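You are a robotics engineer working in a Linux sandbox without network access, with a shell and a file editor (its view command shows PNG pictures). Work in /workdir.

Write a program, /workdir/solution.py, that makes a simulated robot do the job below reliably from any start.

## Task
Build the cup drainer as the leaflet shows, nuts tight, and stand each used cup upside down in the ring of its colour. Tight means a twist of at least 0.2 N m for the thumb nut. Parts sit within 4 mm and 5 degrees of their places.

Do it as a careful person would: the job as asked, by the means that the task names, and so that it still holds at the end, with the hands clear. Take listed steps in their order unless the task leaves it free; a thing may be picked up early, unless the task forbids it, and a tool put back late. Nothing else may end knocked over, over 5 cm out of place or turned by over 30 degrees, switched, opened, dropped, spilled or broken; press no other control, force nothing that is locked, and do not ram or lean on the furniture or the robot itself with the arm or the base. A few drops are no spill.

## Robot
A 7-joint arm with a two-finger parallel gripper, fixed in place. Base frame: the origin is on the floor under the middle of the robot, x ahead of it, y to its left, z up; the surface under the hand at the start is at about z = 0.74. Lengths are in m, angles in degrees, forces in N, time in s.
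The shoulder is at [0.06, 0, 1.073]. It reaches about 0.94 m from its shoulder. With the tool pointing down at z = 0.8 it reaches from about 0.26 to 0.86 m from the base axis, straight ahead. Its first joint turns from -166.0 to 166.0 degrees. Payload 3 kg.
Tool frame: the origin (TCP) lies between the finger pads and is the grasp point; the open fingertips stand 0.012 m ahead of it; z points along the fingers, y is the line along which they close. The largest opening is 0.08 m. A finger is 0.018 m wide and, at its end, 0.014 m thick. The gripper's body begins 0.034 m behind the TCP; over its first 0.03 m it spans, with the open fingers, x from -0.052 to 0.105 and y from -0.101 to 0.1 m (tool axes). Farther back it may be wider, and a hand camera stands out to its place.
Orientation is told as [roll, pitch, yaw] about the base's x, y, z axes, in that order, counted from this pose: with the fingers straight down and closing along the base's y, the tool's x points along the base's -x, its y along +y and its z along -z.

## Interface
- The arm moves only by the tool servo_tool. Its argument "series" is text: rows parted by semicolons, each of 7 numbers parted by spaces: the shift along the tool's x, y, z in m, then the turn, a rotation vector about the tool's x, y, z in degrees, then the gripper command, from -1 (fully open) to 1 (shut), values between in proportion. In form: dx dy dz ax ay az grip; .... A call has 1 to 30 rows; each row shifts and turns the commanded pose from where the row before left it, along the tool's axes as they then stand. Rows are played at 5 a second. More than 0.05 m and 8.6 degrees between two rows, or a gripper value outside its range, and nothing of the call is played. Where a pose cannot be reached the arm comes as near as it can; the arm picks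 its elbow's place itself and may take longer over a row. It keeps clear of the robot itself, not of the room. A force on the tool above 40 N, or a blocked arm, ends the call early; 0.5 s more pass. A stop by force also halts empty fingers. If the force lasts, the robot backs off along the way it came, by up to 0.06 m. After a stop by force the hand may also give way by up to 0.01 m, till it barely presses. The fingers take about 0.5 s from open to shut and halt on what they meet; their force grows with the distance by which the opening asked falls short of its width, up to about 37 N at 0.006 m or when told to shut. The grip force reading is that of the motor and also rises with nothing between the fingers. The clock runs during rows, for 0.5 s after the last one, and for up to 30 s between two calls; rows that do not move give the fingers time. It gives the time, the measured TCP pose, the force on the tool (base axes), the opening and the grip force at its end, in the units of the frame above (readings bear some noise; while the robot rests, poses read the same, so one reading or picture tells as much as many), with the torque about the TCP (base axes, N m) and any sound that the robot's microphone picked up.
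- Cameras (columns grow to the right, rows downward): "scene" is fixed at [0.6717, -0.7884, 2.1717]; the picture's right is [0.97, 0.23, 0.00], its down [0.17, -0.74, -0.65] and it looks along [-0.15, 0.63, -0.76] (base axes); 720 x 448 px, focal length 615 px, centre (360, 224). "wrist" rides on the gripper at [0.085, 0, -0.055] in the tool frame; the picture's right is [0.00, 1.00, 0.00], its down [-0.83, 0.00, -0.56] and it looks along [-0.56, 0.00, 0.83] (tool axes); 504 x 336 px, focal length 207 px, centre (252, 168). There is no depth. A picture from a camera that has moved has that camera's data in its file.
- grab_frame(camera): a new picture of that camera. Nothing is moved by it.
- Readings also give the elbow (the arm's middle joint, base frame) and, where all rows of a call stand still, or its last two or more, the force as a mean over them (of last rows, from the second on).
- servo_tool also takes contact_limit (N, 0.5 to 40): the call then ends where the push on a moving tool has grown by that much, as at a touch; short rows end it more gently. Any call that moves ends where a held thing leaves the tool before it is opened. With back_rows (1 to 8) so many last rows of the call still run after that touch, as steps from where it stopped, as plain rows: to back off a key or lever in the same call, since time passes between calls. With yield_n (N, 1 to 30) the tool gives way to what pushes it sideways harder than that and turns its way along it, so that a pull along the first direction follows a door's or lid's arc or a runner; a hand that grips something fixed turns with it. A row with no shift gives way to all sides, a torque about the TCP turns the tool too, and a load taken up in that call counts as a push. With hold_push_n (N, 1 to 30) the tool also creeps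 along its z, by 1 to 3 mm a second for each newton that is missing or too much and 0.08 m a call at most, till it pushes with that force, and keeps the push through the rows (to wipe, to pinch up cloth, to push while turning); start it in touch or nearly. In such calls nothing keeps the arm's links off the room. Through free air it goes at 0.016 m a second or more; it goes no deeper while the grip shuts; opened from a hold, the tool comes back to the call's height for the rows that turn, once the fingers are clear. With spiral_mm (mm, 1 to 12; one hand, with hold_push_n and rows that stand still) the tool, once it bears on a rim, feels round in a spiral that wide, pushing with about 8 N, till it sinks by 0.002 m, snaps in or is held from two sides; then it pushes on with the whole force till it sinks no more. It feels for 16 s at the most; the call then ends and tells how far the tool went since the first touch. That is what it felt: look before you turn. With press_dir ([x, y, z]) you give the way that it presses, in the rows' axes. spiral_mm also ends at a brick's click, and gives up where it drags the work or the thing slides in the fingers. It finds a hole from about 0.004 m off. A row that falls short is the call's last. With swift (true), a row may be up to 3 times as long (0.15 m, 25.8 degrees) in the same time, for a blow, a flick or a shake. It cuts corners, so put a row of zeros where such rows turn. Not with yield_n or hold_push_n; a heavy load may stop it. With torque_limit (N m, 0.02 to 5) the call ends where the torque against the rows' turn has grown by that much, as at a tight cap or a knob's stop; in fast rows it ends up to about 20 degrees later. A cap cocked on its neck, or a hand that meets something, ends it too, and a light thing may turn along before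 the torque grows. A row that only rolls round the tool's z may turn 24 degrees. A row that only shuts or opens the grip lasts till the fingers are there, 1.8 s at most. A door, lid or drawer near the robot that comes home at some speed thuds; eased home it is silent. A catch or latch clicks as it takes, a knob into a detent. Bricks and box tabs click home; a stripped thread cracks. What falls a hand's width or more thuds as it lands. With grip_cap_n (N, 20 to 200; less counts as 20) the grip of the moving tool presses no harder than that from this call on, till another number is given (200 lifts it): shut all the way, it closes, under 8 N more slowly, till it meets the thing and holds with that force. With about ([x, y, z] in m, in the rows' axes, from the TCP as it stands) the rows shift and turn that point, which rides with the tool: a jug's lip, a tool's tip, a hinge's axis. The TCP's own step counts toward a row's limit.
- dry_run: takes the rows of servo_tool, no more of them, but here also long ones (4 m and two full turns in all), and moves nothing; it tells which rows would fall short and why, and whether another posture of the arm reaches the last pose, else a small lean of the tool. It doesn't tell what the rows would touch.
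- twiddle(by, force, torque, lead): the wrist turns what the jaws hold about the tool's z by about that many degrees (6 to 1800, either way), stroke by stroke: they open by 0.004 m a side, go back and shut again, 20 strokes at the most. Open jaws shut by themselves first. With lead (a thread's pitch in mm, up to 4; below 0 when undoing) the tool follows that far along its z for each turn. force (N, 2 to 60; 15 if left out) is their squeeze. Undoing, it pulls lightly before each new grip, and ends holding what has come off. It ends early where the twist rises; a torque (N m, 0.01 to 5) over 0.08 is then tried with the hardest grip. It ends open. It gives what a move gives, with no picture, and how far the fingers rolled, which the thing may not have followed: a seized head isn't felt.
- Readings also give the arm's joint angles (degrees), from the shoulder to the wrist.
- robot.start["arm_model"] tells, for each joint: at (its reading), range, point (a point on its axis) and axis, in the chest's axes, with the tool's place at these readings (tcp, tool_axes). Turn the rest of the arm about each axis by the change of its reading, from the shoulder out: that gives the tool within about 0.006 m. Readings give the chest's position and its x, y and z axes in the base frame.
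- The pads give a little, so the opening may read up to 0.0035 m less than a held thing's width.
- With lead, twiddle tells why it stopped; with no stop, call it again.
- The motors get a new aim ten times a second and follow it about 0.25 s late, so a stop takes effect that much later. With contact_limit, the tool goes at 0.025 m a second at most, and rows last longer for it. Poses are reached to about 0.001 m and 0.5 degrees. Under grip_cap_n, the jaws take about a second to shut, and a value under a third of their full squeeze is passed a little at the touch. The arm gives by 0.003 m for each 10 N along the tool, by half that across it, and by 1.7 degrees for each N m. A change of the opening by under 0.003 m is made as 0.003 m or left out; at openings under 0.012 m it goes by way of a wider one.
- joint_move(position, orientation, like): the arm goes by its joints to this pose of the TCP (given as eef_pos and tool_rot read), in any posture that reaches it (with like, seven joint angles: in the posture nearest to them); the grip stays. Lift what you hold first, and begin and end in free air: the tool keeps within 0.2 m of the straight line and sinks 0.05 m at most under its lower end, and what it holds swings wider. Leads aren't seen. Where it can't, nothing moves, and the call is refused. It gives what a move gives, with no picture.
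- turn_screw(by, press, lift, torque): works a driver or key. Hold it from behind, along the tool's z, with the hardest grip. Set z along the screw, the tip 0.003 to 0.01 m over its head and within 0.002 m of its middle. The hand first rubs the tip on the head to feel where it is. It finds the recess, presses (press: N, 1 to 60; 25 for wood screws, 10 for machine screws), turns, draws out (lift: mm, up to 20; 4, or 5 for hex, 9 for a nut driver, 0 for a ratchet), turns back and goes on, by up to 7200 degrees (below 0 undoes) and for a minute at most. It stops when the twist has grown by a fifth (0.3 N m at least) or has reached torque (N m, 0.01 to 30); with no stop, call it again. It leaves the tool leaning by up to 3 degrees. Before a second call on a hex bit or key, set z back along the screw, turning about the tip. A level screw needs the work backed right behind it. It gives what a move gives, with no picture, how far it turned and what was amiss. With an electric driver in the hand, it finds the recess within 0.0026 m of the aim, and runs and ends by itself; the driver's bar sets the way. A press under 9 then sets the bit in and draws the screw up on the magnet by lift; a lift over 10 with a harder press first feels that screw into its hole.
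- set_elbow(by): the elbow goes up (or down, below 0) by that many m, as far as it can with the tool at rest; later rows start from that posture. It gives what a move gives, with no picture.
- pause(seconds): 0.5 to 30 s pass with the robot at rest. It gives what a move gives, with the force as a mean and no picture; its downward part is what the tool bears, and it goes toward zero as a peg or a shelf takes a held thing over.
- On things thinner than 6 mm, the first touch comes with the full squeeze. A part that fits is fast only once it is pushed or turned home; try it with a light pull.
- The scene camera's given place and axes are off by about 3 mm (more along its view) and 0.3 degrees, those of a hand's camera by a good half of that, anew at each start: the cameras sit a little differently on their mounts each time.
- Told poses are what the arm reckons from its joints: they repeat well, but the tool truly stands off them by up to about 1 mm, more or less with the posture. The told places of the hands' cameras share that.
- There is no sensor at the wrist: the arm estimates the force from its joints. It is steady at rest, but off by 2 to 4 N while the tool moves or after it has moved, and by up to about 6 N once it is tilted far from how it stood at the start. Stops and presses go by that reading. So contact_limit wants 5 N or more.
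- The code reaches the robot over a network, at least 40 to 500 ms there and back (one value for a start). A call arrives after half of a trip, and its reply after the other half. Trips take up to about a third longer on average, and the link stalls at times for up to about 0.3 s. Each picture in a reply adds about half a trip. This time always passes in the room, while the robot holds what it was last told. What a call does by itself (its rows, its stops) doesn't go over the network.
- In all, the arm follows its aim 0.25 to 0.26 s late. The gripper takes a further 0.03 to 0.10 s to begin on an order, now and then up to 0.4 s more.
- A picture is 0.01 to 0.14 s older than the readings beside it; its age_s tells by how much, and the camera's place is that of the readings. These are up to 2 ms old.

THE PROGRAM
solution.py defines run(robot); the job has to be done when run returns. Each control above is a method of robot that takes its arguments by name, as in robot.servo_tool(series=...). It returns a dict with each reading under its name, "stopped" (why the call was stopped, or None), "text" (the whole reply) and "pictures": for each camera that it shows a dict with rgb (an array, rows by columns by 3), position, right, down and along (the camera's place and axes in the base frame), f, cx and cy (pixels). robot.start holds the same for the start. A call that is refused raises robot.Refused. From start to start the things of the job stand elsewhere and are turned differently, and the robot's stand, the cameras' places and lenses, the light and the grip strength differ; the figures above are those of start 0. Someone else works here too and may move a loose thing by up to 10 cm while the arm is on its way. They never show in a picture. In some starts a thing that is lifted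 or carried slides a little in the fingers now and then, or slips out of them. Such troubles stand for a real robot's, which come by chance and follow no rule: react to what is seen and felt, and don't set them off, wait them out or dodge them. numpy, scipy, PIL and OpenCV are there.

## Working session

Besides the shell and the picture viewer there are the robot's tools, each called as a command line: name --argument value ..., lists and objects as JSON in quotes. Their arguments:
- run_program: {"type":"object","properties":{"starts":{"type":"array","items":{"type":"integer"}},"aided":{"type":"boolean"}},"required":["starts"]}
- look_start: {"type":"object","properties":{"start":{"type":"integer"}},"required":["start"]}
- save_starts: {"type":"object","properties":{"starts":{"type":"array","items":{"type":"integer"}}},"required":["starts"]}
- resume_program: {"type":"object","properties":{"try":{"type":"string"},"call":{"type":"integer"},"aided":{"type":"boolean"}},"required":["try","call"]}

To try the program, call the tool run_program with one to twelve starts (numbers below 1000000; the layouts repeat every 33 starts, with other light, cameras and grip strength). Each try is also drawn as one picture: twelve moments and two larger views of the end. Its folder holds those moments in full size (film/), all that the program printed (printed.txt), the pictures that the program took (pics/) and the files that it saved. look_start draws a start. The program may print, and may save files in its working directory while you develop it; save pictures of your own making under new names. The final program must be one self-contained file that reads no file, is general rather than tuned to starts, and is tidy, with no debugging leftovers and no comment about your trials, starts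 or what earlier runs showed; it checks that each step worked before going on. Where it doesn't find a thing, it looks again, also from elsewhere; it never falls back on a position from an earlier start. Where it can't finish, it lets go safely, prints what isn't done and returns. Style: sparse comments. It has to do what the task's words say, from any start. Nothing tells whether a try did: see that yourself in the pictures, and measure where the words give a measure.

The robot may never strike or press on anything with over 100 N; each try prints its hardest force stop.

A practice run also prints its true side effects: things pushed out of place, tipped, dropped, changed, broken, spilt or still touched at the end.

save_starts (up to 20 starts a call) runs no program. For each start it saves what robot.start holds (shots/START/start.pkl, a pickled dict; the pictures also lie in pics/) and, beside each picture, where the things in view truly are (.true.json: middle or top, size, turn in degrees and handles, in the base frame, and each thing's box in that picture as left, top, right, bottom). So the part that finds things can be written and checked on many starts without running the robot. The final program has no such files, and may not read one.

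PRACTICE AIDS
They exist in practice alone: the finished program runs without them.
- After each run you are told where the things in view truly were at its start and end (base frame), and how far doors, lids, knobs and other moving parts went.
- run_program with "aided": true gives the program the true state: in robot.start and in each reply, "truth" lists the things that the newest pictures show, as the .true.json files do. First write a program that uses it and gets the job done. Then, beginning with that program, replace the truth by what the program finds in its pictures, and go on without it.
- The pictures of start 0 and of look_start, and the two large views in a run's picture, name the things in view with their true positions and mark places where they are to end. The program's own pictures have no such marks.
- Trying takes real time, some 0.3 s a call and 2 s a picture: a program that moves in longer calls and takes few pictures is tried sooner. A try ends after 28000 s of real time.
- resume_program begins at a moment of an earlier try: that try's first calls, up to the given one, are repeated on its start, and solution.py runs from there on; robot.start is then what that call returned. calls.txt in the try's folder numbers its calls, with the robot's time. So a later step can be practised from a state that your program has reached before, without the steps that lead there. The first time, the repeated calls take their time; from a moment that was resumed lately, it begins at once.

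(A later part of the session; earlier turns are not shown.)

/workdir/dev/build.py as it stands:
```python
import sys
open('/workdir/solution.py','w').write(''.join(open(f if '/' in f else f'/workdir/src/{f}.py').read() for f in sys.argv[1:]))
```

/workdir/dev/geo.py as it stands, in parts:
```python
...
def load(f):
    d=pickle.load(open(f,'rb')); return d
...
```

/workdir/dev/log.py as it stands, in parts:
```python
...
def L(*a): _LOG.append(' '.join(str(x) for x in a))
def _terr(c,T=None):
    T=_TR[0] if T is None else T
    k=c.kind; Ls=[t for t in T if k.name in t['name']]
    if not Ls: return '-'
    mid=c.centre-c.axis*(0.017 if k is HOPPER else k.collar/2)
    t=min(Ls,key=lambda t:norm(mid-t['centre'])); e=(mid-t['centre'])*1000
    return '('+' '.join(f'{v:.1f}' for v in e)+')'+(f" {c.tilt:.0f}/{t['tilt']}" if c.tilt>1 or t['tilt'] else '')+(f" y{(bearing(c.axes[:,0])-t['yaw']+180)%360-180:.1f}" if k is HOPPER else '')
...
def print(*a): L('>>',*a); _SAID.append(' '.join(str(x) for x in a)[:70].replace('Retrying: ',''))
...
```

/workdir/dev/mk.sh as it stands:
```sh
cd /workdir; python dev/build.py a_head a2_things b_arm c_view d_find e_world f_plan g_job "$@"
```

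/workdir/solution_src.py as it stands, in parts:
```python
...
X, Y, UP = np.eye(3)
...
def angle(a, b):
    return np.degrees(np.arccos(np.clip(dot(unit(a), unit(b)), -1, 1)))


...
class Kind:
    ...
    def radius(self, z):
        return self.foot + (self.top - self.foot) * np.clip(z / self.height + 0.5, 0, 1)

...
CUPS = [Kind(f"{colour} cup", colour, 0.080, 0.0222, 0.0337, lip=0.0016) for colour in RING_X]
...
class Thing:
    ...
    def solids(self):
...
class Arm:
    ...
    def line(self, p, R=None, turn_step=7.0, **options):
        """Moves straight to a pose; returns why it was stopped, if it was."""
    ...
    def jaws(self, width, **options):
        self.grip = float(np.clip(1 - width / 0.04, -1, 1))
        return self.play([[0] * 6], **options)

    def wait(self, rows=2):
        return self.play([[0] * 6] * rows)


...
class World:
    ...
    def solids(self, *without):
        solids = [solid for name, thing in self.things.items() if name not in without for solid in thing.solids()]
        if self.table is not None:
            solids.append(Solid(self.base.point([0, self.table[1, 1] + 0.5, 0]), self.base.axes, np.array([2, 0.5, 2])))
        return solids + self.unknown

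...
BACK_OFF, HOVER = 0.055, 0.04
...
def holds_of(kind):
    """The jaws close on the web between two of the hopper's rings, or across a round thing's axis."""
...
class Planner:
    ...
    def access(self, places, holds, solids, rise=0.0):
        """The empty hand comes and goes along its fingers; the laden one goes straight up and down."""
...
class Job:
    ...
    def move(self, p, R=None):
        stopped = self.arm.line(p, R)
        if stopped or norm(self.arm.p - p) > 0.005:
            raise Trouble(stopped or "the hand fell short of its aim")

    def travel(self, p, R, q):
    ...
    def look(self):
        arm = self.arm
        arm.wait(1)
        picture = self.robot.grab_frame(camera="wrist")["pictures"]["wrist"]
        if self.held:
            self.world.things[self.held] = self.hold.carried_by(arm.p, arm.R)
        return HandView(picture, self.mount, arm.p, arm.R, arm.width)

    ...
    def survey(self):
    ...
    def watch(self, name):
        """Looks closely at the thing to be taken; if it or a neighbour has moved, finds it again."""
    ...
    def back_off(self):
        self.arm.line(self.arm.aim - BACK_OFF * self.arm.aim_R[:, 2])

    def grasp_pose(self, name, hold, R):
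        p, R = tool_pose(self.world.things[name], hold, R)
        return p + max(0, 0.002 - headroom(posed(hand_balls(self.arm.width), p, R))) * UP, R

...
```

```bash
cd /workdir && cat src/g_job.py; cat dev/log.py dev/lib.py dev/sv.py dev/x4.py
```

```text
# ---------------------------------------------------------------- the job

def standing(kind, x, z, axis=UP):
    return Thing(kind, np.array([x, 0, z]), axes_about(axis))


BEAKER_GOAL = Goal(standing(BEAKER, 0, BEAKER.height / 2), rise=0.006)
SPACER_GOALS = [Goal(standing(SPACER, x, 0.085), rise=0.0855, drop=0.0475) for x in (-ROD_X, ROD_X)]
HOPPER_GOAL = Goal(standing(HOPPER, 0, PLATE_ON_SPACERS - BASE_TOP), rise=0.058)
NUT_GOALS = [Goal(standing(NUT, x, 0.0165), "hopper", rise=0.009) for x in (-ROD_X, ROD_X)]
CUP_GOALS = [Goal(standing(kind, RING_X[kind.colour], kind.height / 2, -UP), "hopper", rise=0.008) for kind in CUPS]
SURVEY = [(-0.15, 0), (0.0, -80), (0.1, 0), (0.15, 80), (0.38, 0)]
NUDGES = np.vstack([0 * UP, 0 * UP, circle(0 * UP, 0.0018, 6), circle(0 * UP, 0.0036, 10)])


class Job:
    def __init__(self, robot):
        self.robot = robot
        self.arm = Arm(robot)
        self.world = World()
        self.planner = Planner(self.arm.chain, self.world)
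        self.mount = np.zeros(6)
        self.views = {}
        self.held, self.hold = None, None
        self.placed = {}

    # ---- moving

    def riding(self):
        hand = hand_balls(self.arm.width)
        return np.vstack([hand, self.hold.balls()]) if self.held else hand

    def move(self, p, R=None):
        stopped = self.arm.line(p, R)
        if stopped or norm(self.arm.p - p) > 0.005:
            raise Trouble(stopped or "the hand fell short of its aim")

    def travel(self, p, R, q):
        arm = self.arm
        out, postures, into, bend = self.planner.path((arm.aim, arm.aim_R, arm.q), (p, R, q), self.riding(),
                                                      self.world.solids(self.held), bool(self.held))
        if norm(out - arm.aim) > 0.001:
            self.move(out)
        legs = int(np.abs(postures[-1] - postures[0]).max() // 70) + 1
        cuts = np.linspace(0, len(postures) - 1, legs + (legs % 2 if bend else 0) + 1).round().astype(int)
        for first, last in zip(cuts, cuts[1:]):
            ps, Rs = arm.chain.forward(postures[first:last + 1])[:2]
            if last == cuts[-1]:
                ps[-1], Rs[-1] = into, R
            stopped = arm.swing(ps, Rs, postures[last])
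            if stopped:
                raise Trouble(stopped)
        if norm(into - p) > 0.001 or norm(arm.p - p) > 0.002:
            self.move(p, R)

    # ---- looking

    def look(self):
        arm = self.arm
        arm.wait(1)
        picture = self.robot.grab_frame(camera="wrist")["pictures"]["wrist"]
        if self.held:
            self.world.things[self.held] = self.hold.carried_by(arm.p, arm.R)
        return HandView(picture, self.mount, arm.p, arm.R, arm.width)

    def look_at(self, point, yaw, distance, *without):
        """A picture of a point; the yaw counts from the direction of the leaflet."""
        yaw += bearing(self.world.base.axes[:, 1])
        self.travel(*self.planner.viewpoint(point, yaw, distance, self.riding(), self.world.solids(*without)))
        return self.look()

    def overview(self, stations=SURVEY):
        return [self.look_at(self.world.base.point([x, -0.03, -0.02]), yaw, 0.4) for x, yaw in stations]

    def survey(self):
        arm, world = self.arm, self.world
        scene_mount = np.zeros(6)
        views = [View(self.robot.start["pictures"]["scene"], scene_mount)]
        if not world.find_base(views):
            raise Trouble("the drainer's base was not found")
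        base = world.base
        world.unknown = [Solid(base.point([0, y, 0]), base.axes, np.array([2, 0.5, top])) for y, top in ((0, 0.15), (0.68, 0.26))]
        views += self.overview()
        world.find_base(views, (self.mount, scene_mount))
        world.find_surroundings(views)
        world.unknown = []
        missing = [name for name in PARTS if not self.find(name, views)]
        for name in missing:
            self.search(name)

    def find(self, name, views, near=None):
        found = self.world.find(name, views, near)
        if found:
            self.views[name] = views
        return found

    def search(self, name):
        """Looks for a thing about its last place, then all over the table."""
        self.arm.jaws(0.08)
        if name in self.world.things:
            near = self.world.things[name].centre * [1, 1, 0] + (TABLE + 0.03) * UP
            if self.find(name, [self.look_at(near, yaw, 0.3, name) for yaw in (0, -70, 70)], near):
                return True
        return self.find(name, self.overview(SURVEY + [(0.6, 0), (0.3, 180), (-0.1, 180)]))

    def moved(self, name, view):
        fit, shown = self.world.evidence(name, [view], slack=0.003)
        return shown > 0.5 and fit < 0.3

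    def watch(self, name):
        """Looks closely at the thing to be taken; if it or a neighbour has moved, finds it again."""
        world, view = self.world, self.look()
        moved = [other for other in PARTS if other in world.things and other not in self.placed
                 and norm(world.things[other].centre - self.arm.p) < 0.22 and self.moved(other, view)]
        if moved:
            self.back_off()
            for other in moved:
                self.search(other)
            raise Trouble(f"not where it was: {', '.join(moved)}")
        self.views[name] = self.views[name][-5:] + [view]
        world.things[name] = world.fit(name, self.views[name])

    def watch_hold(self):
        """Measures how the held thing sits in the fingers."""
        world, arm, view = self.world, self.arm, self.look()
        if not self.gripping(PARTS[self.held]):
            raise Trouble(f"the {self.held} has slipped out")
        thing = world.fit_in_hand(self.held, view, arm.p, arm.R)
        world.things[self.held], self.hold = thing, thing.seen_from(arm.p, arm.R)
        return view

    # ---- taking and putting

    def gripping(self, kind):
        low, high = (0.012, 0.028) if kind is HOPPER else (2 * kind.foot - 0.006, 2 * (kind.top + kind.lip) + 0.003)
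        return low < self.arm.width < high

    def back_off(self):
        self.arm.line(self.arm.aim - BACK_OFF * self.arm.aim_R[:, 2])

    def grasp_pose(self, name, hold, R):
        p, R = tool_pose(self.world.things[name], hold, R)
        return p + max(0, 0.002 - headroom(posed(hand_balls(self.arm.width), p, R))) * UP, R

    def take(self, name, hold, access, lift):
        arm, kind = self.arm, PARTS[name]
        arm.jaws(opening_for(hold))
        self.travel(access.p - BACK_OFF * access.R[:, 2] + HOVER * UP, access.R, access.q)
        self.watch(name)
        p, R = self.grasp_pose(name, hold, access.R)
        if norm(p - access.p) > 0.006 or angle(R[:, 2], access.R[:, 2]) > 6:
            raise Trouble(f"the {name} lies differently")
        self.move(p - BACK_OFF * R[:, 2], R)
        arm.line(p, contact_limit=8)
        if norm(arm.p - p) > 0.004:
            self.back_off()
            self.search(name)
            raise Trouble(f"the fingers met something on the way to the {name}")
        self.watch(name)
        p, R = self.grasp_pose(name, hold, R)
        if norm(p - arm.aim) > 0.0015:
            arm.line(p, R, contact_limit=8)
        before = self.world.things[name].seen_from(arm.p, arm.R)
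        arm.jaws(0, grip_cap_n=20 if kind in CUPS else 200)
        arm.wait()
        self.held = name
        self.hold = Thing(kind, before.centre - (before.centre - hold.centre) * Y, before.axes)
        if not self.gripping(kind):
            raise Trouble(f"the fingers missed the {name}")
        self.move(arm.aim + lift * UP)
        self.watch_hold()

    def single_hold(self):
        poses = self.hold[None]
        return Holds(poses, opening_for(poses), np.zeros(1))

    def put(self, goal):
        arm, world, name = self.arm, self.world, self.held
        access = self.planner.access(goal.over(world.things[goal.on])[None], self.single_hold(), world.solids(name), goal.rise)[0, 0]
        if access.cost == np.inf:
            raise Trouble(f"the {name} cannot be put there in this hold")
        self.travel(access.p + (goal.rise + 0.02) * UP, access.R, access.q)
        for attempt, nudge in enumerate(NUDGES):
            if attempt < 2 or attempt % 4 == 0:
                view = self.watch_hold()
                place = goal.over(world.sighted(goal.on, view) if goal.rise else world.base)
            p, R = tool_pose(place, self.hold, access.R)
            if norm(p - access.p) > 0.012 or angle(R[:, 2], access.R[:, 2]) > 10:
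                raise Trouble(f"the {name} has slid in the fingers")
            self.move(p + nudge + (goal.rise + 0.007) * UP, R)
            if self.lower(p + nudge, goal):
                return self.let_go(place.shifted(-goal.drop * UP))
            self.move(arm.aim + 0.012 * UP)
        raise Trouble(f"the {name} does not go into its place")

    def lower(self, p, goal):
        """Lowers the held thing till it bears; tells whether it got past the top of its rod or ring."""
        arm = self.arm
        arm.line(p - (0 if goal.drop else 0.005) * UP, contact_limit=6)
        if not self.gripping(self.hold.kind):
            raise Trouble(f"the {self.held} has slipped out")
        return arm.p[2] - p[2] < (0.5 * goal.rise if goal.rise > 0.02 else 0.0035 if goal.rise else 0.008)

    def let_go(self, place):
        name, self.held = self.held, None
        self.arm.jaws(opening_for(self.hold))
        self.arm.wait()
        self.world.things[name] = place
        self.back_off()
        self.move(self.arm.aim + HOVER * UP)
        self.views[name] = [self.look()]
        thing = self.world.fit(name, self.views[name])
        if self.world.evidence(name, self.views[name], thing)[0] > SEEN:
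            self.world.things[name] = thing
        else:
            self.search(name)

    def transfer(self, name, goal):
        """Takes a thing up and puts it at its goal or, where one hold can't do that, down on the way."""
        world, kind = self.world, PARTS[name]
        thing, holds = world.things[name], holds_of(kind)
        ends = [thing, thing.flipped()] if kind is SPACER else [thing]
        takes = [self.planner.access(end[None], holds, world.solids(name))[0] for end in ends]
        costs = np.array([take.cost for take in takes])
        if costs.min() == np.inf:
            raise Trouble(f"the {name} is out of the hand's reach")
        hold, target = self.planner.destination(name, goal, holds, costs.min(0) + holds.costs)
        end = np.argmin(costs[:, hold])
        world.things[name] = ends[end]
        on_rod = goal and norm((thing.centre - goal.over(world.things[goal.on]).centre)[:2]) < 0.015
        self.take(name, holds.poses[hold], takes[end][hold], 0.03 + (goal.rise if on_rod else 0))
        self.put(target)

    def recover(self, goal):
        """After a trouble: puts down what is still held, or finds what has left the fingers."""
        name = self.held
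        for _ in range(3):
            if not self.held:
                return
            try:
                self.watch_hold()
                self.put(self.planner.destination(name, goal, self.single_hold(), np.zeros(1))[1])
            except Trouble as trouble:
                print("Retrying:", trouble)
                goal = None
                if self.held and not self.gripping(PARTS[name]):
                    self.held = None
                    self.arm.jaws(opening_for(self.hold))
                    self.back_off()
                    self.search(name)

    def in_place(self, name, goal):
        thing, place = self.world.things[name], goal.over(self.world.things[goal.on])
        off = thing.centre - place.centre + goal.drop * UP
        if thing.kind is NUT:
            return norm(off[:2]) < 0.004 and abs(off[2]) < 0.01
        skew = angle(thing.axes[:, 0], place.axes[:, 0]) if thing.kind is HOPPER else 0
        tilt = min(thing.tilt, 180 - thing.tilt) if thing.kind is SPACER else angle(thing.axis, place.axis)
        return norm(off[:2]) < 0.004 and abs(off[2]) < 0.004 and max(tilt, skew) < 4.5

    def place_all(self, goals):
        """Brings the named things to their goals, in whichever order works."""
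        waiting = list(goals)
        for _ in range(12 * len(waiting)):
            name = waiting[0]
            try:
                if name in self.world.things or self.search(name):
                    if not self.in_place(name, goals[name]):
                        self.transfer(name, goals[name])
            except Trouble as trouble:
                print("Retrying:", trouble)
                self.recover(goals[name])
                if "reach" in str(trouble):
                    waiting.append(waiting.pop(0))
            if name in self.world.things and not self.held and self.in_place(name, goals[name]):
                waiting.remove(name)
                self.placed[name] = goals[name]
                if PARTS[name] is NUT:
                    self.tighten(name, goals[name])
            if not waiting:
                return
        raise Trouble(f"not in place: {', '.join(waiting)}")

    # ---- the nuts

    def tighten(self, name, goal):
        arm, world = self.arm, self.world
        rod = goal.over(world.things["hopper"]).centre * [1, 1, 0] + PLATE_ON_SPACERS * UP
        R = tool(bearing(world.base.axes[:, 0]) + np.array([0, 180]))
        q, reached = arm.chain.solve(np.tile(rod + 0.06 * UP, (2, 1)), R)
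        best = np.argmin(np.abs(q[:, 6] + 90) + 1e3 * ~reached)
        R = R[best]
        arm.jaws(0.042)
        self.travel(rod + 0.06 * UP, R, q[best])
        for _ in range(6):
            arm.line(rod + 0.024 * UP, R)
            stopped = arm.twiddle(by=720, lead=1.25, torque=0.3)
            arm.line(rod + 0.024 * UP, R)
            if stopped and "torque" in stopped:
                break
        arm.jaws(0.042)
        arm.line(rod + 0.0165 * UP, turn(UP, 15) @ R, contact_limit=8)
        arm.jaws(0, grip_cap_n=200)
        arm.wait()
        arm.line(arm.aim, turn(UP, -15) @ R, turn_step=2.5, torque_limit=0.5)
        arm.jaws(0.042)
        self.move(arm.aim + 0.06 * UP)
        world.things[name] = standing(NUT, 0, 0.0095).shifted(rod)
        self.views[name] = [self.look()]
        world.things[name] = world.fit(name, self.views[name])

    def build(self):
        self.survey()
        self.place_all({"beaker": BEAKER_GOAL})
        self.place_all(dict(zip(("first spacer", "second spacer"), SPACER_GOALS)))
        self.place_all({"hopper": HOPPER_GOAL})
        self.place_all(dict(zip(("first nut", "second nut"), NUT_GOALS)))
        self.place_all({kind.name: goal for kind, goal in zip(CUPS, CUP_GOALS)})


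def run(robot):
    job = Job(robot)
    try:
        job.build()
    except Trouble as trouble:
        print("Not done:", trouble)


# ================= development logging =================
import pickle, time, traceback, zlib
np.set_printoptions(precision=4,suppress=True,linewidth=200)
_LOG=[]; _T0=time.process_time(); _N=[0]; _CALLS=[0]; _TR=[[]]
def L(*a): _LOG.append(' '.join(str(x) for x in a))
def _terr(c,T=None):
    T=_TR[0] if T is None else T
    k=c.kind; Ls=[t for t in T if k.name in t['name']]
    if not Ls: return '-'
    mid=c.centre-c.axis*(0.017 if k is HOPPER else k.collar/2)
    t=min(Ls,key=lambda t:norm(mid-t['centre'])); e=(mid-t['centre'])*1000
    return '('+' '.join(f'{v:.1f}' for v in e)+')'+(f" {c.tilt:.0f}/{t['tilt']}" if c.tilt>1 or t['tilt'] else '')+(f" y{(bearing(c.axes[:,0])-t['yaw']+180)%360-180:.1f}" if k is HOPPER else '')
def _d(t): return {'kind':t.kind.name,'centre':t.centre,'axes':t.axes}
class _Robot:
    def __init__(s,r): s.r=r; s.start=r.start; s.Refused=r.Refused; s.t=0
    def __getattr__(s,n):
        def f(**k):
            try: d=getattr(s.r,n)(**k)
            except s.r.Refused as e: L('  REFUSED',n,str(e)[:150]); raise
            _CALLS[0]+=1; s.t=d.get('time_s',s.t)
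            if n=='grab_frame': _TR[0]=d.get('truth') or []; s.pic=d['pictures'][k['camera']]
            if d.get('stopped') and 'changed by as much' not in d['stopped']: L('  STOP',n,d['stopped'][:150])
            if n=='twiddle': L('  twiddle',d['fingers rolled'],d['strokes'],d['eef_pos'],d['tool_rot'],d['ft_torque'])
            if 'spiral_mm' in k: L('  spiral',[l for l in d['text'].split('\n') if not l.startswith(('chest','elbow','joint','tool_rot','contact_f','ft_','time'))])
            if n!='grab_frame':
                for l in d['text'].split('\n'):
                    if l and not l.startswith(('time_s','eef_pos','tool_rot','contact_force','ft_torque','grip_width','gripper_force','joint angles','elbow','chest','mean force','fingers rolled','strokes','stopped')): L('  TEXT',n,l[:200])
            return d
        return f
def _wrap(cls,name,pre=None,post=None):
    old=getattr(cls,name)
    def new(s,*a,**k):
        if pre: pre(s,*a,**k)
        r=old(s,*a,**k)
        if post: post(s,r,*a,**k)
        return r
    setattr(cls,name,new)
def _look(s,v):
    import sys
    a=s.arm; _N[0]+=1; v.n=_N[0]; pic=dict(s.robot.pic); pic['rgb']=cv2.imencode('.png',np.asarray(pic['rgb']))[1]
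    pickle.dump({'pic':pic,'p':a.p,'R':a.R,'q':a.q,'w':a.width,'truth':_TR[0],'things':{n:_d(t) for n,t in s.world.things.items()},'table':s.world.table,'held':s.held,'mount':s.mount.copy(),'by':sys._getframe(2).f_code.co_name,'call':_CALLS[0]},open(f'v{_N[0]:03d}.pkl','wb'))
_wrap(Job,'look',post=_look)
def _hd(s): return f'[c{_CALLS[0]} v{_N[0]} t{s.robot.t:.0f} cpu{time.process_time()-_T0:.0f}]'
def _ev(s,n,V): return '%.2f/%.1f'%s.world.evidence(n,V)
_wrap(Job,'find',post=lambda s,r,n,V,near=None: L(' find',n,r,_ev(s,n,V) if r else '',_terr(s.world.things[n],sum([getattr(v,'T',[]) for v in V],[])) if r else ''))
_wrap(Job,'look',post=lambda s,v: setattr(v,'T',_TR[0]))
_wrap(Job,'search',pre=lambda s,n: L(_hd(s),'SEARCH',n))
_wrap(Job,'transfer',pre=lambda s,n,g: L(_hd(s),'transfer',n))
_wrap(Job,'tighten',pre=lambda s,n,g: L(_hd(s),'tighten',n),post=lambda s,r,n,g: L(' tightened',s.world.things[n].centre,_terr(s.world.things[n])))
def _pose(R): return f'yaw{bearing(-R[:,0]):.0f} tilt{angle(R[:,2],-UP)*np.sign(-R[2,0]):.0f} roll{angle(R[:,1],UP)-90:.0f}'
def _hs(h): return f'{(h.centre*1e3).round(1)} lean{np.degrees(np.arctan2(-h.axis[0],-h.axis[2])):.1f} side{np.degrees(h.axis[1]):.1f}'
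_wrap(Job,'take',pre=lambda s,n,h,a,l: L(_hd(s),'take',_hs(h),_pose(a.R),f'cost{a.cost:.1f} q',a.q.round().astype(int)))
_wrap(Job,'watch',post=lambda s,r,n: L('  watch',f'v{_N[0]}',_ev(s,n,s.views[n][-1:]),_terr(s.world.things[n])))
_wrap(Job,'watch_hold',post=lambda s,v: L('  hold',f'v{_N[0]}',_ev(s,s.held,[v]),_hs(s.hold),'w',s.arm.width,_terr(s.world.things[s.held])))
_wrap(Job,'put',pre=lambda s,g: L(_hd(s),'put',g.on,g.pose.centre.round(3),f'tilt{g.pose.tilt:.0f}'))
_wrap(World,'sighted',post=lambda s,r,n,v: L('  sighted',n,((r.centre-s.things[n].centre)*1e3).round(1),f'{bearing(r.axes[:,0])-bearing(s.things[n].axes[:,0]):.2f}'))
_wrap(Job,'lower',post=lambda s,r,p,g: L('  lower',r,((s.arm.p-p)*1e3).round(1),_pose(s.arm.R),'F',s.arm.force))
def _lg(s,r,pl):
    n=[k for k,t in s.world.things.items() if t.kind is pl.kind]; n=min(n,key=lambda k:norm(s.world.things[k].centre-pl.centre)); t=s.world.things[n]
    L('  left',f'v{_N[0]}',_ev(s,n,s.views[n][-1:]),'off',((t.centre-pl.centre)*1e3).round(1),_terr(t))
_wrap(Job,'let_go',post=_lg)
_print=print
def print(*a): L('>>',*a); _SAID.append(' '.join(str(x) for x in a)[:70].replace('Retrying: ',''))
_SAID=[]
_run=run
def run(robot):
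    r=_Robot(robot); P=robot.start['pictures']
    pickle.dump({'pic':dict(P['scene']),'truth':robot.start.get('truth')},open('scene.pkl','wb'))
    try: _run(r)
    except Exception: L(traceback.format_exc()); _print(traceback.format_exc()[-600:])
    L('end',r.t,'cpu',time.process_time()-_T0)
    open('log.txt','w').write('\n'.join(_LOG)+'\n'); _print(' | '.join(_SAID)[-500:])
import pickle,time,sys,json,glob,os
MODS=[f for f in ('a_head','a2_things','b_arm','c_view','d_find','e_world','f_plan','g_job') if os.path.exists(f'/workdir/src/{f}.py')]
exec(compile(''.join(open(f'/workdir/src/{f}.py').read() for f in MODS),'/workdir/solution_src.py','exec'))
open('/workdir/solution_src.py','w').write(''.join(open(f'/workdir/src/{f}.py').read() for f in MODS))
np.set_printoptions(precision=4,suppress=True,linewidth=200)
def loadrun(D):
    ms,mw=np.zeros(6),np.zeros(6); sc=pickle.load(open(D+'/scene.pkl','rb')); V=[View(sc['pic'],ms)]; T=list(sc['truth'])
    for f in sorted(glob.glob(D+'/v*.pkl')):
        d=pickle.load(open(f,'rb')); V.append(HandView(d['pic'],mw,d['p'],d['R'],0.08)); T+=d['truth']
    T=list({(t['name'],tuple(t['centre'])):t for t in T}.values())
    return V,T,ms,mw
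RUNS=['/workdir/runs/014_start0']+[d for d in sorted(glob.glob('/workdir/runs/015_start*')) if '14' not in d[-2:]]
def terr(c,T):
    k=c.kind; L=[t for t in T if k.name in t['name']]
    if not L: return 'no truth'
    mid=c.centre-c.axis*(0.017 if k is HOPPER else k.collar/2)
    t=min(L,key=lambda t:norm(mid-t['centre'])); e=(mid-t['centre'])*1000
    return f"{e.round().astype(int)}".replace('  ',' ')+(f" {c.tilt:.0f}/{t['tilt']}" if abs(c.tilt-t['tilt'])>1 else '')+(f" y{(bearing(c.axes[:,0])-t['yaw']+180)%360-180:.1f}" if k is HOPPER else '')
KINDS={k.name:k for k in [BASE,HOPPER,LEAFLET,PEG_BOARD,BEAKER,SPACER,NUT]+CUPS}
def loadv(D,n,mount=None):
    d=pickle.load(open(f'{D}/v{n:03d}.pkl','rb')); d['pic']['rgb']=cv2.imdecode(d['pic']['rgb'],1)
    v=HandView(d['pic'],d['mount'] if mount is None else mount,d['p'],d['R'],d['w']); v.d=d
    w=World(); w.table=d['table']; w.things={n:Thing(KINDS[t['kind']],t['centre'],t['axes']) for n,t in d['things'].items()}
    return v,w
def draw(v,things,sc=1.0):
    im=cv2.resize(np.ascontiguousarray(v.d['pic']['rgb'][...,::-1]),None,fx=sc,fy=sc,interpolation=cv2.INTER_CUBIC if sc>1 else cv2.INTER_AREA)
    for t in things:
        if t.kind in (LEAFLET,PEG_BOARD): continue
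        for c,p,_ in edges(t,v.at):
            for u in (v.pixels(p)+0.5)*sc-0.5: cv2.circle(im,tuple(np.rint(u).astype(int).tolist()),0 if sc<1.5 else 1,(255,0,255),-1)
    return im
def sheet(ims,cols,out='/workdir/view/a.png'):
    ims=ims+[0*ims[0]]*(-len(ims)%cols); cv2.imwrite(out,np.vstack([np.hstack(ims[i:i+cols]) for i in range(0,len(ims),cols)]))
exec(open('/workdir/dev/lib.py').read())
D=glob.glob('/workdir/runs/'+sys.argv[1])[0]; sc=float(sys.argv[2]); ims=[]
for a in sys.argv[4:]:
    n=int(a.rstrip('-')); v,w=loadv(D,n); im=draw(v,[] if a.endswith('-') else w.things.values(),sc); cv2.putText(im,str(n),(4,14),0,0.5,(0,255,255),1); ims.append(im)
sheet(ims,int(sys.argv[3]))
def _exp(job):
    job.survey(); arm=job.arm
    T=job.robot.start['truth']; b=[t for t in T if 'teal' in t['name']][0]['centre']
    mode=MODES[min(MODES,key=lambda k:norm(np.array(k)-b[:2]))]
    for kind,m in zip(CUPS,mode):
        H=holds_of(kind); acc=job.planner.access(job.world.things[kind.name][None],H,job.world.solids(kind.name))[0]; h=np.argmin(acc.cost+H.costs); a=acc[h]
        arm.jaws(0.08,grip_cap_n=200); job.travel(a.p-BACK_OFF*a.R[:,2]+HOVER*UP,a.R,a.q); job.move(a.p-BACK_OFF*a.R[:,2]); job.move(a.p)
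        out=[]
        def rd(): out.append((round(arm.width*1e3,1),arm.reply['gripper_force']))
        if m[0]=='pos':
            for w in m[1:]: arm.jaws(w/1e3); arm.wait(); rd()
        else:
            arm.jaws(0,grip_cap_n=m[1]); rd(); arm.wait(); rd()
            if m[2]: arm.read(job.robot.pause(seconds=m[2])); rd()
        job.move(a.p+0.02*UP); rd(); job.look(); e=_terr(job.world.things[kind.name]); arm.line(a.p,contact_limit=6); arm.jaws(0.08); arm.wait(); job.back_off()
        print(kind.colour[0],m,out[:2]); print(out[2:],e)
Job.build=_exp
MODES={(0.315, 0.561): [('pos', 66, 62), ('pos', 63, 59), ('cap', 20, 0)], (0.41, 0.61): [('pos', 64, 60, 56), ('cap', 20, 20), ('cap', 200, 0)], (0.624, 0.43): [('pos', 65, 61, 57, 53), ('pos', 58), ('pos', 60)], (0.372, 0.662): [('cap', 20, 0), ('cap', 25, 0), ('cap', 20, 0)]}
```

View /workdir/start0/pics/000_scene.png

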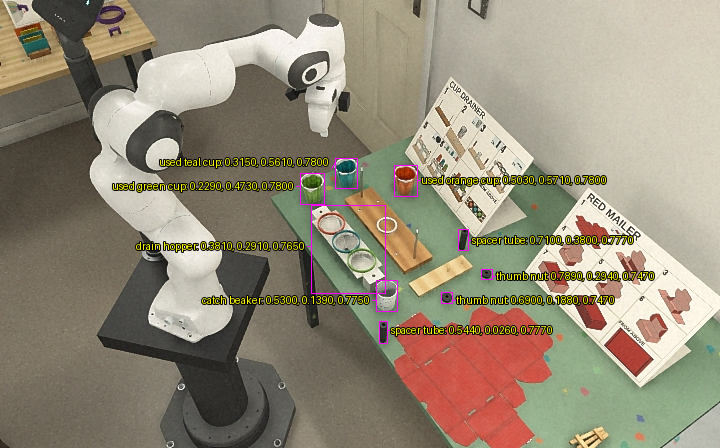

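```bash
cd /workdir && sed -i "s/'strokes','stopped'))/'strokes','stopped','joints allow'))/" dev/log.py && grep -v "joints allow" runs/018_start3/log.txt | cut -c1-170 | sed -n '1,400p' | grep -n "transfer\|tighten" | head -30; grep -v "joints allow" runs/018_start3/log.txt | cut -c1-150 | awk '/transfer orange cup/{f=1} f' | head -75
```

```text
10:[c17 v5 t20 cpu14] transfer beaker
20:[c42 v10 t60 cpu15] transfer first spacer
30:[c69 v15 t94 cpu18] transfer second spacer
40:[c95 v20 t126 cpu20] transfer hopper
50:[c121 v25 t159 cpu21] transfer first nut
69:[c165 v32 t207 cpu22] tighten first nut
76: tightened [0.3806 0.4963 0.8857] (0.6 0.3 -0.3)
77:[c188 v33 t426 cpu23] transfer second nut
107:[c260 v42 t501 cpu24] tighten second nut
114: tightened [0.5812 0.2956 0.8859] (0.2 -0.4 -0.1)
115:[c283 v43 t705 cpu24] transfer orange cup
126:[c327 v51 t767 cpu31] transfer orange cup
157:[c401 v60 t846 cpu32] transfer orange cup
220:[c542 v76 t987 cpu34] transfer teal cup
229:[c572 v81 t1027 cpu38] transfer teal cup
291:[c751 v107 t1224 cpu44] transfer teal cup
314:[c803 v118 t1285 cpu54] transfer teal cup
322:[c840 v126 t1329 cpu56] transfer teal cup
343:[c900 v136 t1400 cpu58] transfer teal cup
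359:[c933 v142 t1448 cpu68] transfer teal cup
367:[c972 v150 t1497 cpu71] transfer teal cup
[c283 v43 t705 cpu24] transfer orange cup
[c283 v43 t705 cpu27] take [12.5  0.  21.7] lean30.0 side0.0 yaw-98 tilt30 roll0 cost1.6 q [  69   47   -1   86   -7   77 -191]
  watch v44 0.54/1.0 (0.7 1.1 0.2)
  watch v45 0.77/1.0 (0.7 0.8 0.1)
  hold v46 0.64/0.7 [11.9  0.1 22.4] lean28.7 side0.2 w 0.0561 (1.1 0.8 0.4) 1/0
[c299 v46 t727 cpu27] put base [ 0.4   -0.12   0.008] tilt81
  hold v47 0.71/0.7 [12.   0.4 22.5] lean28.6 side0.1 w 0.0552 (0.6 -0.3 0.1) 81/82
  lower True [ 0.7 -0.2  4.5] yaw-97 tilt-52 roll-2 F [2.1 2.  0.8]
[c315 v48 t752 cpu30] SEARCH orange cup
 find orange cup True 0.50/3.0 (-1.9 11.5 1.2) 82/81
  left v51 0.47/1.0 off [-16.7  -0.3   3.9] (-1.9 11.5 1.2) 82/81
[c327 v51 t767 cpu31] transfer orange cup
[c327 v51 t767 cpu31] take [19.2  0.  16.1] lean-130.0 side0.0 yaw93 tilt-48 roll-1 cost1.8 q [ 24  47  -9 100 -47  60 -41]
  watch v52 0.34/1.0 (-3.0 8.5 0.3) 83/81
  watch v53 0.64/1.0 (-1.3 -0.4 -1.6) 81/81
  hold v54 0.65/0.8 [19.7  0.1 16.2] lean-128.0 side0.3 w 0.0429 (-0.5 0.0 -2.2) 79/81
[c341 v54 t784 cpu31] put hopper [-0.082  0.     0.04 ] tilt180
  hold v55 0.45/0.8 [19.4  0.2 16.2] lean-128.2 side0.5 w 0.0429 (-1.9 -1.6 0.9) 180/176
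  sighted hopper [ 0.9 -0.8 -0.6] -0.13
  lower False [0.  1.2 8.5] yaw-175 tilt52 roll0 F [ 2.6  1.9 -0.5]
  hold v56 0.52/0.8 [19.2  0.3 15.9] lean-127.8 side0.5 w 0.0429 (-2.3 -1.8 0.8) 179/177
  sighted hopper [ 1.3 -1.  -0.7] -0.11
  lower False [-0.3  0.4  8.7] yaw-174 tilt52 roll1 F [ 2.9  1.6 -2.6]
  lower False [0.1 0.9 7.6] yaw-174 tilt52 roll1 F [ 2.2  1.3 -2.1]
  lower False [-0.   0.4  6.6] yaw-174 tilt52 roll1 F [ 0.9  0.9 -3.8]
  hold v57 0.61/0.8 [17.6  1.3 15.5] lean-130.2 side0.9 w 0.0429 (-4.4 -2.0 2.3) 178/173
  sighted hopper [ 1.1 -0.8 -0.5] -0.15
  lower False [-0.7  0.3  5.3] yaw-174 tilt50 roll1 F [ 2.7 -0.5 -1.8]
  lower False [0.3 0.7 4.6] yaw-174 tilt50 roll1 F [ 3.3  1.3 -0.3]
  lower False [-0.9  0.9  4.8] yaw-174 tilt50 roll1 F [ 4.3  1.4 -0.8]
  lower False [-0.5  0.8  5.1] yaw-174 tilt50 roll1 F [ 3.4  2.  -0.2]
  hold v58 0.49/0.8 [17.6  0.4 15.2] lean-130.8 side0.6 w 0.0429 (-6.7 -0.9 0.5) 179/165
  sighted hopper [ 1.1 -0.7 -0.7] -0.09
  lower False [-0.6  0.7  5.8] yaw-175 tilt49 roll1 F [2.  1.2 0.2]
  lower False [-0.2  0.4  6.9] yaw-175 tilt49 roll1 F [3.2 0.9 0.4]
  lower False [0.  0.5 6.7] yaw-174 tilt49 roll1 F [ 2.   1.6 -2. ]
  lower False [-0.5  0.5  6.1] yaw-175 tilt49 roll1 F [ 3.7  1.7 -1.3]
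  hold v59 0.56/0.7 [16.9  0.  15.1] lean-129.5 side0.6 w 0.0429 (-6.8 -1.5 0.9) 179/162
  sighted hopper [ 1.4 -0.7 -0.8] -0.09
  lower False [-0.7  0.7  4.9] yaw-175 tilt50 roll0 F [ 4.1  1.1 -1.1]
  lower True [-0.7  0.3  2.9] yaw-175 tilt50 roll0 F [ 1.7  2.8 -0.6]
  left v60 0.78/0.7 off [-5.6 -0.5  0.6] (-6.2 -1.3 -1.8) 180/159
[c401 v60 t846 cpu32] transfer orange cup
[c401 v60 t846 cpu32] take [ 0.  0. 25.] lean-180.0 side0.0 yaw100 tilt-0 roll0 cost0.1 q [ 52  14   0 120   0  46 -49]
  watch v61 0.39/0.7 (-8.8 -2.4 -2.2) 180/159
  watch v62 0.35/0.8 (-9.3 -2.4 -2.3) 180/159
  hold v63 0.09/0.9 [-0.2  0.5 25.9] lean-179.3 side0.4 w 0.0432 (-1.3 -2.1 6.7) 179/174
[c415 v63 t863 cpu33] put hopper [-0.082  0.     0.04 ] tilt180
  hold v64 0.17/0.8 [-1.2  0.5 27.6] lean179.2 side0.3 w 0.0432 (-1.6 -0.1 5.8) 179/174
  sighted hopper [-0.4 -1.1 -0.1] -0.28
  lower False [-0.3 -0.2  3.9] yaw75 tilt-1 roll0 F [1.4 0.9 1.4]
  hold v65 0.09/0.8 [-0.6  1.1 27.1] lean-179.8 side0.7 w 0.0423 (-2.2 -0.6 5.5) 179/174
  sighted hopper [-0.3 -1.3 -0.2] -0.29
  lower False [0.1 0.  4.4] yaw75 tilt1 roll0 F [1.  0.1 2.1]
  lower False [ 0.3 -0.2  9.2] yaw75 tilt1 roll0 F [ 3.4 -0.5  1.2]
  lower False [-0.  -0.7  4.2] yaw75 tilt1 roll0 F [ 1.1 -0.1  1.8]
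  hold v66 0.09/0.8 [-0.9  1.5 26.6] lean-179.5 side0.8 w 0.042 (-2.5 0.2 5.9) 180/174
  sighted hopper [-0.3 -1.  -0.2] -0.28
  lower False [-0.2 -0.6  4.4] yaw75 tilt1 roll1 F [3.2 0.3 2.6]
  lower False [0.1 0.2 4.1] yaw75 tilt1 roll1 F [ 1.5 -1.2  2.6]
  lower False [-0.2  0.4  4.1] yaw75 tilt1 roll1 F [1.3 0.5 2.4]
  lower False [ 0.1  0.2 10. ] yaw75 tilt1 roll1 F [1.1 1.8 2.1]
  hold v67 0.08/0.8 [-0.7  1.5 27. ] lean-179.3 side0.8 w 0.042 (-2.2 0.1 5.6) 180/174
  sighted hopper [-0.4 -1.1 -0.2] -0.30
  lower False [ 0.1  0.2 10.1] yaw75 tilt1 roll1 F [2.4 0.3 1.8]
  lower False [ 0.2 -0.3  9.9] yaw75 tilt1 roll1 F [1.7 0.8 2.8]
  lower False [-0.6 -1.5  5.5] yaw75 tilt1 roll1 F [0.9 0.8 2.3]
  lower False [-0.3 -0.8  4.9] yaw75 tilt1 roll1 F [0.9 0.1 2.3]
  hold v68 0.16/0.8 [-0.6  2.  26.3] lean-178.4 side1.1 w 0.042 (-2.8 0.8 5.8) 179/174
  sighted hopper [-0.3 -1.2 -0.1] -0.26
  lower False [-0.2 -0.5  4.5] yaw75 tilt2 roll1 F [ 1.3 -1.   2.5]
  lower False [ 0.1 -0.7  6.8] yaw75 tilt2 roll1 F [ 2.2 -0.5  2.7]
  lower False [-0.3 -0.1  9.3] yaw75 tilt2 roll1 F [1.1 1.9 2.1]
  lower False [-0.3  0.  11.4] yaw75 tilt2 roll1 F [1.  2.6 2.4]
  hold v69 0.19/0.8 [-0.8  2.3 26.1] lean-178.1 side1.3 w 0.0411 (-2.5 2.1 6.6) 180/174
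```

```bash
cd /workdir && python dev/sv.py 018_start3 1.3 3 45 46 53 54 55 60
```

```text
(no output)
```

View /workdir/view/a.png

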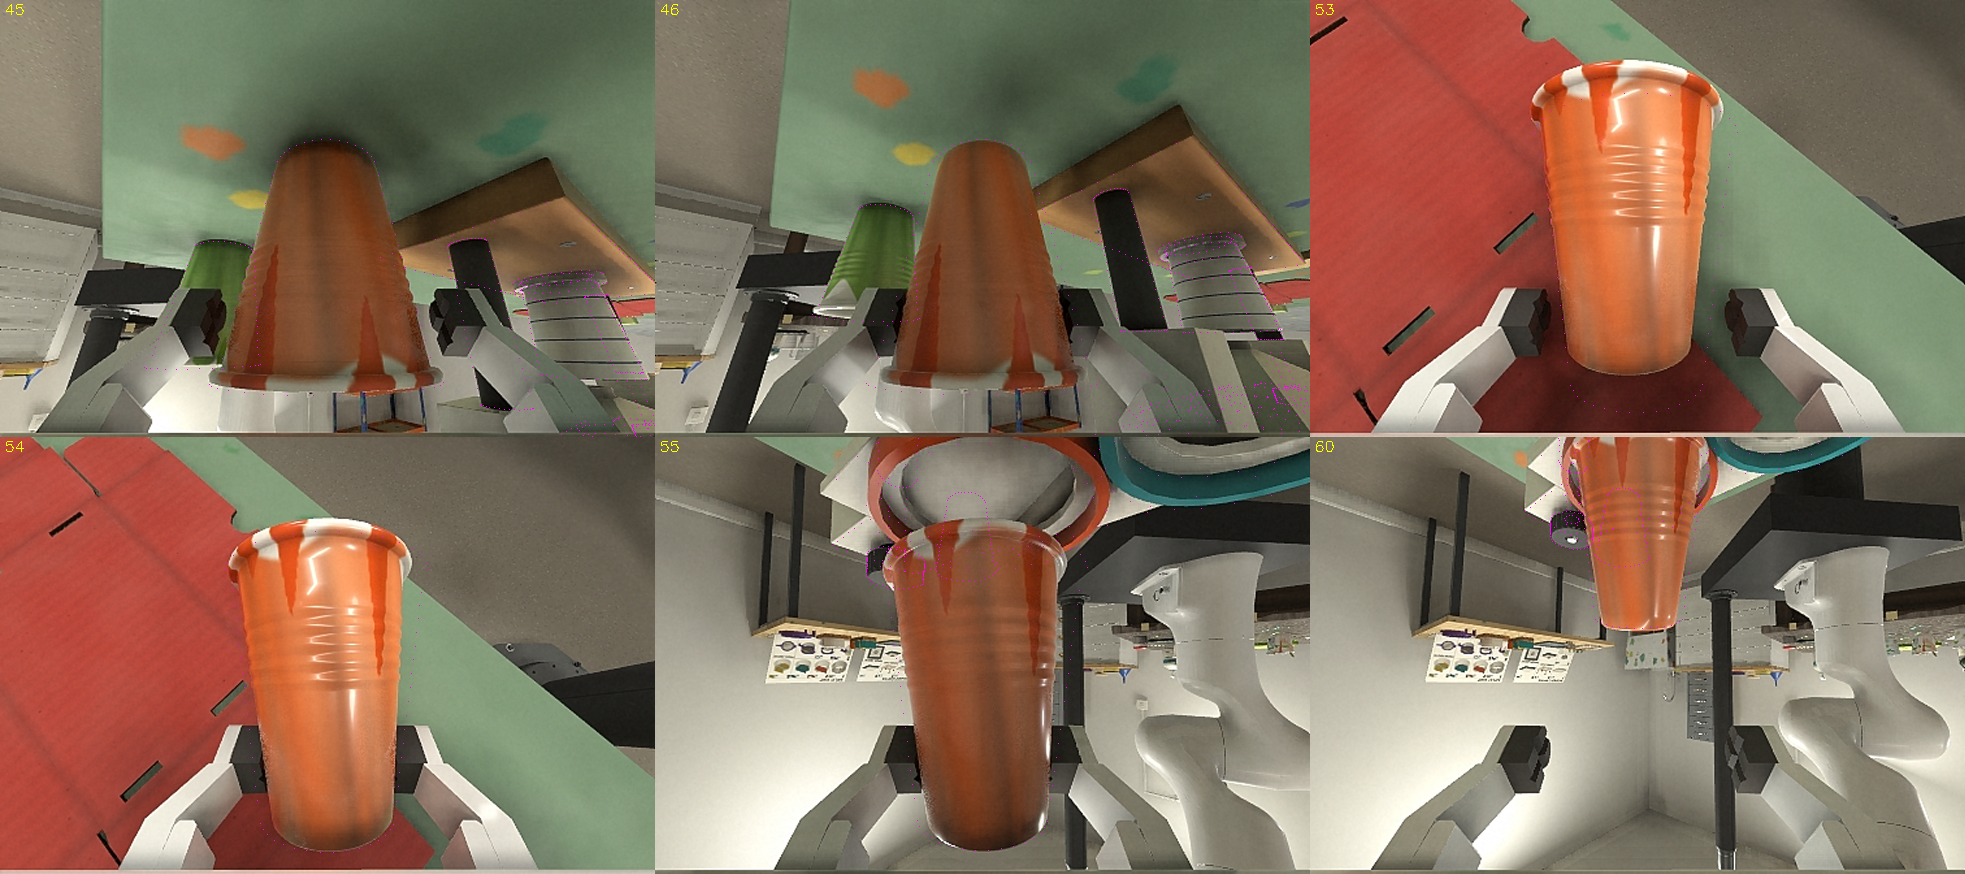

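```bash
cd /workdir && for s in 0 9 13 29; do echo == $s; grep -v "joints allow" runs/019_start$s/log.txt | grep -v " find " | cut -c1-200; done; ls runs/019_start0; cat runs/018_start3/printed.txt | tail -5 | cut -c1-400; sed -n '18,60p' runs/019_start0/calls.txt | cut -c1-170
```

```text
== 0
>> o ('pos', 66, 62) [(66.1, 0.0), (61.9, 0.0)]
>> [(61.9, 0.0)] (63.0 -65.8 1.0)
  STOP servo_tool stopped in row 1: the held thing left the tool; the commanded pose is now the measured one
  TEXT servo_tool heard: crack
>> t ('pos', 63, 59) [(63.0, 0.7), (59.1, 2.1)]
>> [(56.0, 24.9)] (-0.4 -1.0 -14.4)
  TEXT servo_tool heard: crack
>> g ('cap', 20, 0) [(59.6, 16.7), (57.1, 17.5)]
>> [(55.7, 16.5)] (-0.1 0.0 -18.8)
end 79.2 cpu 17.044386029
== 9
>> o ('pos', 64, 60, 56) [(64.3, 0.6), (61.9, 6.1)]
>> [(59.8, 13.4), (59.8, 13.6)] (-0.0 -0.4 -18.6)
>> t ('cap', 20, 20) [(57.8, 16.3), (57.8, 16.5)]
>> [(57.8, 16.5), (57.8, 16.1)] (0.3 -0.2 -19.0)
  TEXT servo_tool heard: crack
>> g ('cap', 200, 0) [(56.1, 21.6), (55.4, 19.7)]
>> [(55.4, 20.1)] (-0.4 -0.4 -19.4)
end 105.9 cpu 16.799611784
== 13
>> o ('pos', 65, 61, 57, 53) [(65.0, 0.0), (62.4, 3.8)]
>> [(60.0, 12.5), (57.1, 15.1), (57.1, 15.1)] (-0.3 0.2 -18.9)
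>> t ('pos', 58) [(58.1, 0.0), (58.1, 0.0)]
>> [] (29.0 -63.8 0.7)
>> g ('pos', 60) [(61.7, 5.2), (61.7, 4.7)]
>> [] (0.3 -0.1 -19.2)
end 110.3 cpu 17.297537964
== 29
  TEXT servo_tool heard: crack
>> o ('cap', 20, 0) [(54.8, 18.0), (52.5, 17.7)]
>> [(52.5, 17.6)] (0.5 -0.5 -18.6)
  TEXT servo_tool heard: crack
>> t ('cap', 25, 0) [(56.2, 19.9), (53.3, 18.1)]
>> [(52.9, 17.6)] (0.0 -0.7 -19.1)
>> g ('cap', 20, 0) [(58.5, 17.8), (58.5, 17.7)]
>> [(58.5, 18.2)] (0.3 -0.5 -17.9)
end 92.3 cpu 16.390598397
calls.txt
film
film.png
log.txt
pics
printed.txt
scene.pkl
solution.py
v001.pkl
v002.pkl
v003.pkl
v004.pkl
v005.pkl
v006.pkl
v007.pkl
v008.pkl
ach | the teal cup is out of the hand's reach | the teal cup is out of the hand's reach | the teal cup is out of the hand's reach | the teal cup is out of the hand's reach | the teal cup is out of the hand's reach | the teal cup is out of the hand's reach | the teal cup is out of the hand's reach | the teal cup is out of the hand's reach | the teal cup is out of the hand's reach | the teal cup is 
18 34.1 s servo_tool
19 36.1 s joint_move
20 37.1 s servo_tool
21 38.3 s servo_tool
22 39.2 s servo_tool
23 40.2 s servo_tool
24 41.6 s servo_tool
25 42.6 s servo_tool
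26 43.4 s servo_tool
27 44.1 s servo_tool
28 44.2 s grab_frame
29 45.7 s servo_tool
30 46.6 s servo_tool
31 47.6 s servo_tool
32 48.8 s servo_tool
33 49.7 s servo_tool
34 51.6 s joint_move
35 52.6 s servo_tool
36 53.8 s servo_tool
37 54.8 s servo_tool
38 55.8 s servo_tool
39 56.9 s servo_tool
40 58.4 s servo_tool
41 59.7 s servo_tool
42 60.5 s servo_tool
43 60.6 s grab_frame
44 62.0 s servo_tool
45 63.0 s servo_tool
46 64.0 s servo_tool
47 65.2 s servo_tool
48 66.1 s servo_tool
49 67.5 s joint_move
50 68.5 s servo_tool
51 69.8 s servo_tool
52 71.4 s servo_tool
53 72.3 s servo_tool
54 73.2 s servo_tool
55 74.2 s servo_tool
56 74.2 s grab_frame
57 76.0 s servo_tool
58 77.0 s servo_tool
59 78.0 s servo_tool
60 79.2 s servo_tool
```

```bash
cd /workdir && python dev/sv.py 019_start0 1.3 3 6- 7- 8-; ls runs/019_start0/pics | head -20; python - <<'E'
import pickle
d=pickle.load(open('/workdir/runs/019_start0/v007.pkl','rb'))
print(d['p'],d['w'],[t for t in d['truth'] if 'teal' in t['name']])
print(d['things']['teal cup'])
E
```

```text
000_scene.json
000_scene.png
000_wrist.json
000_wrist.png
003_wrist.json
003_wrist.png
007_wrist.json
007_wrist.png
012_wrist.json
012_wrist.png
016_wrist.json
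016_wrist.png
020_wrist.json
020_wrist.png
033_wrist.json
033_wrist.png
051_wrist.json
051_wrist.png
067_wrist.json
067_wrist.png
[0.3148 0.5614 0.8271] 0.0594 [{'name': 'used teal cup', 'centre': [0.315, 0.562, 0.796], 'size': [0.071, 0.069, 0.08], 'yaw': -12.0, 'tilt': 0, 'foot_top_z': [0.755, 0.836]}]
{'kind': 'teal cup', 'centre': array([0.31455861, 0.56100029, 0.78157568]), 'axes': array([[ 9.99231901e-01, -3.91868336e-02, -1.64396464e-11],
       [ 3.91868336e-02,  9.99231901e-01, -7.77813702e-11],
       [ 1.94750246e-11,  7.70774058e-11,  1.00000000e+00]])}
```

View /workdir/view/a.png

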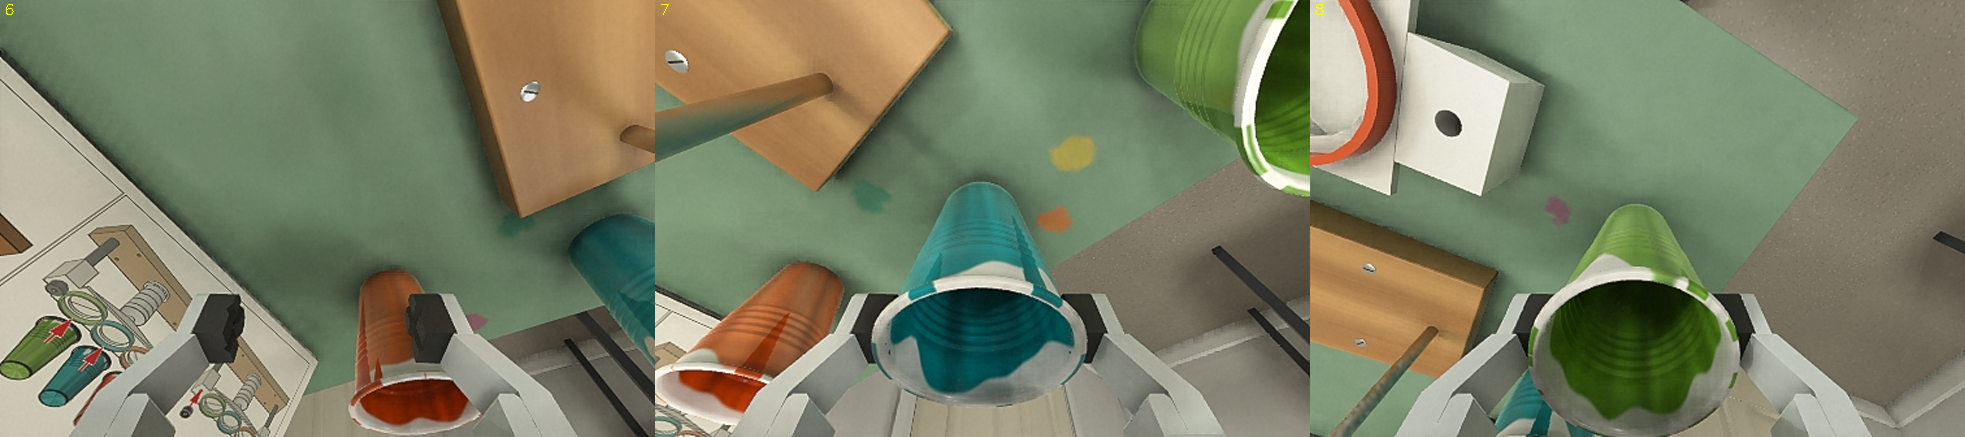

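```bash
cd /workdir && cat > dev/x5.py <<'E'
def _exp(job):
    job.survey(); arm=job.arm
    for i,kind in enumerate(CUPS):
        n=kind.name
        for tries in range(3):
            try:
                H=holds_of(kind); acc=job.planner.access(job.world.things[n][None],H,job.world.solids(n))[0]
                lean=angle(H.poses.axis,-UP)
                h=np.argmin(acc.cost+H.costs+np.abs(lean-[0,30,30][i])/5); a=acc[h]
                arm.jaws(0.08); job.travel(a.p-BACK_OFF*a.R[:,2]+HOVER*UP,a.R,a.q); job.watch(n)
                p,R=job.grasp_pose(n,H.poses[h],a.R); job.move(p-BACK_OFF*R[:,2],R); job.move(p); job.watch(n)
                break
            except Trouble as e: L('T',e)
        else: continue
        D=2*kind.radius(0.025)
        for d in (3,5,6.5,5,8,10):
            out=[]
            def rd(): out.append(f"{arm.width*1e3:.1f}/{arm.reply['gripper_force']}")
            job.watch(n); p,R=job.grasp_pose(n,H.poses[h],R); job.move(p,R)
            arm.jaws(D-d/1e3); rd(); arm.wait(); rd(); arm.wait(3); rd()
            s=arm.line(p+0.03*UP); rd(); job.look(); rd()
            e=_terr(job.world.things[n]); arm.line(p,contact_limit=6); rd(); arm.jaws(0.08); arm.wait()
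            L('G',kind.colour,f'lean{lean[h]:.0f}',d,*out,e)
        job.back_off()
Job.build=_exp
E
sh dev/mk.sh dev/log.py dev/x5.py
```

```text
(no output)
```

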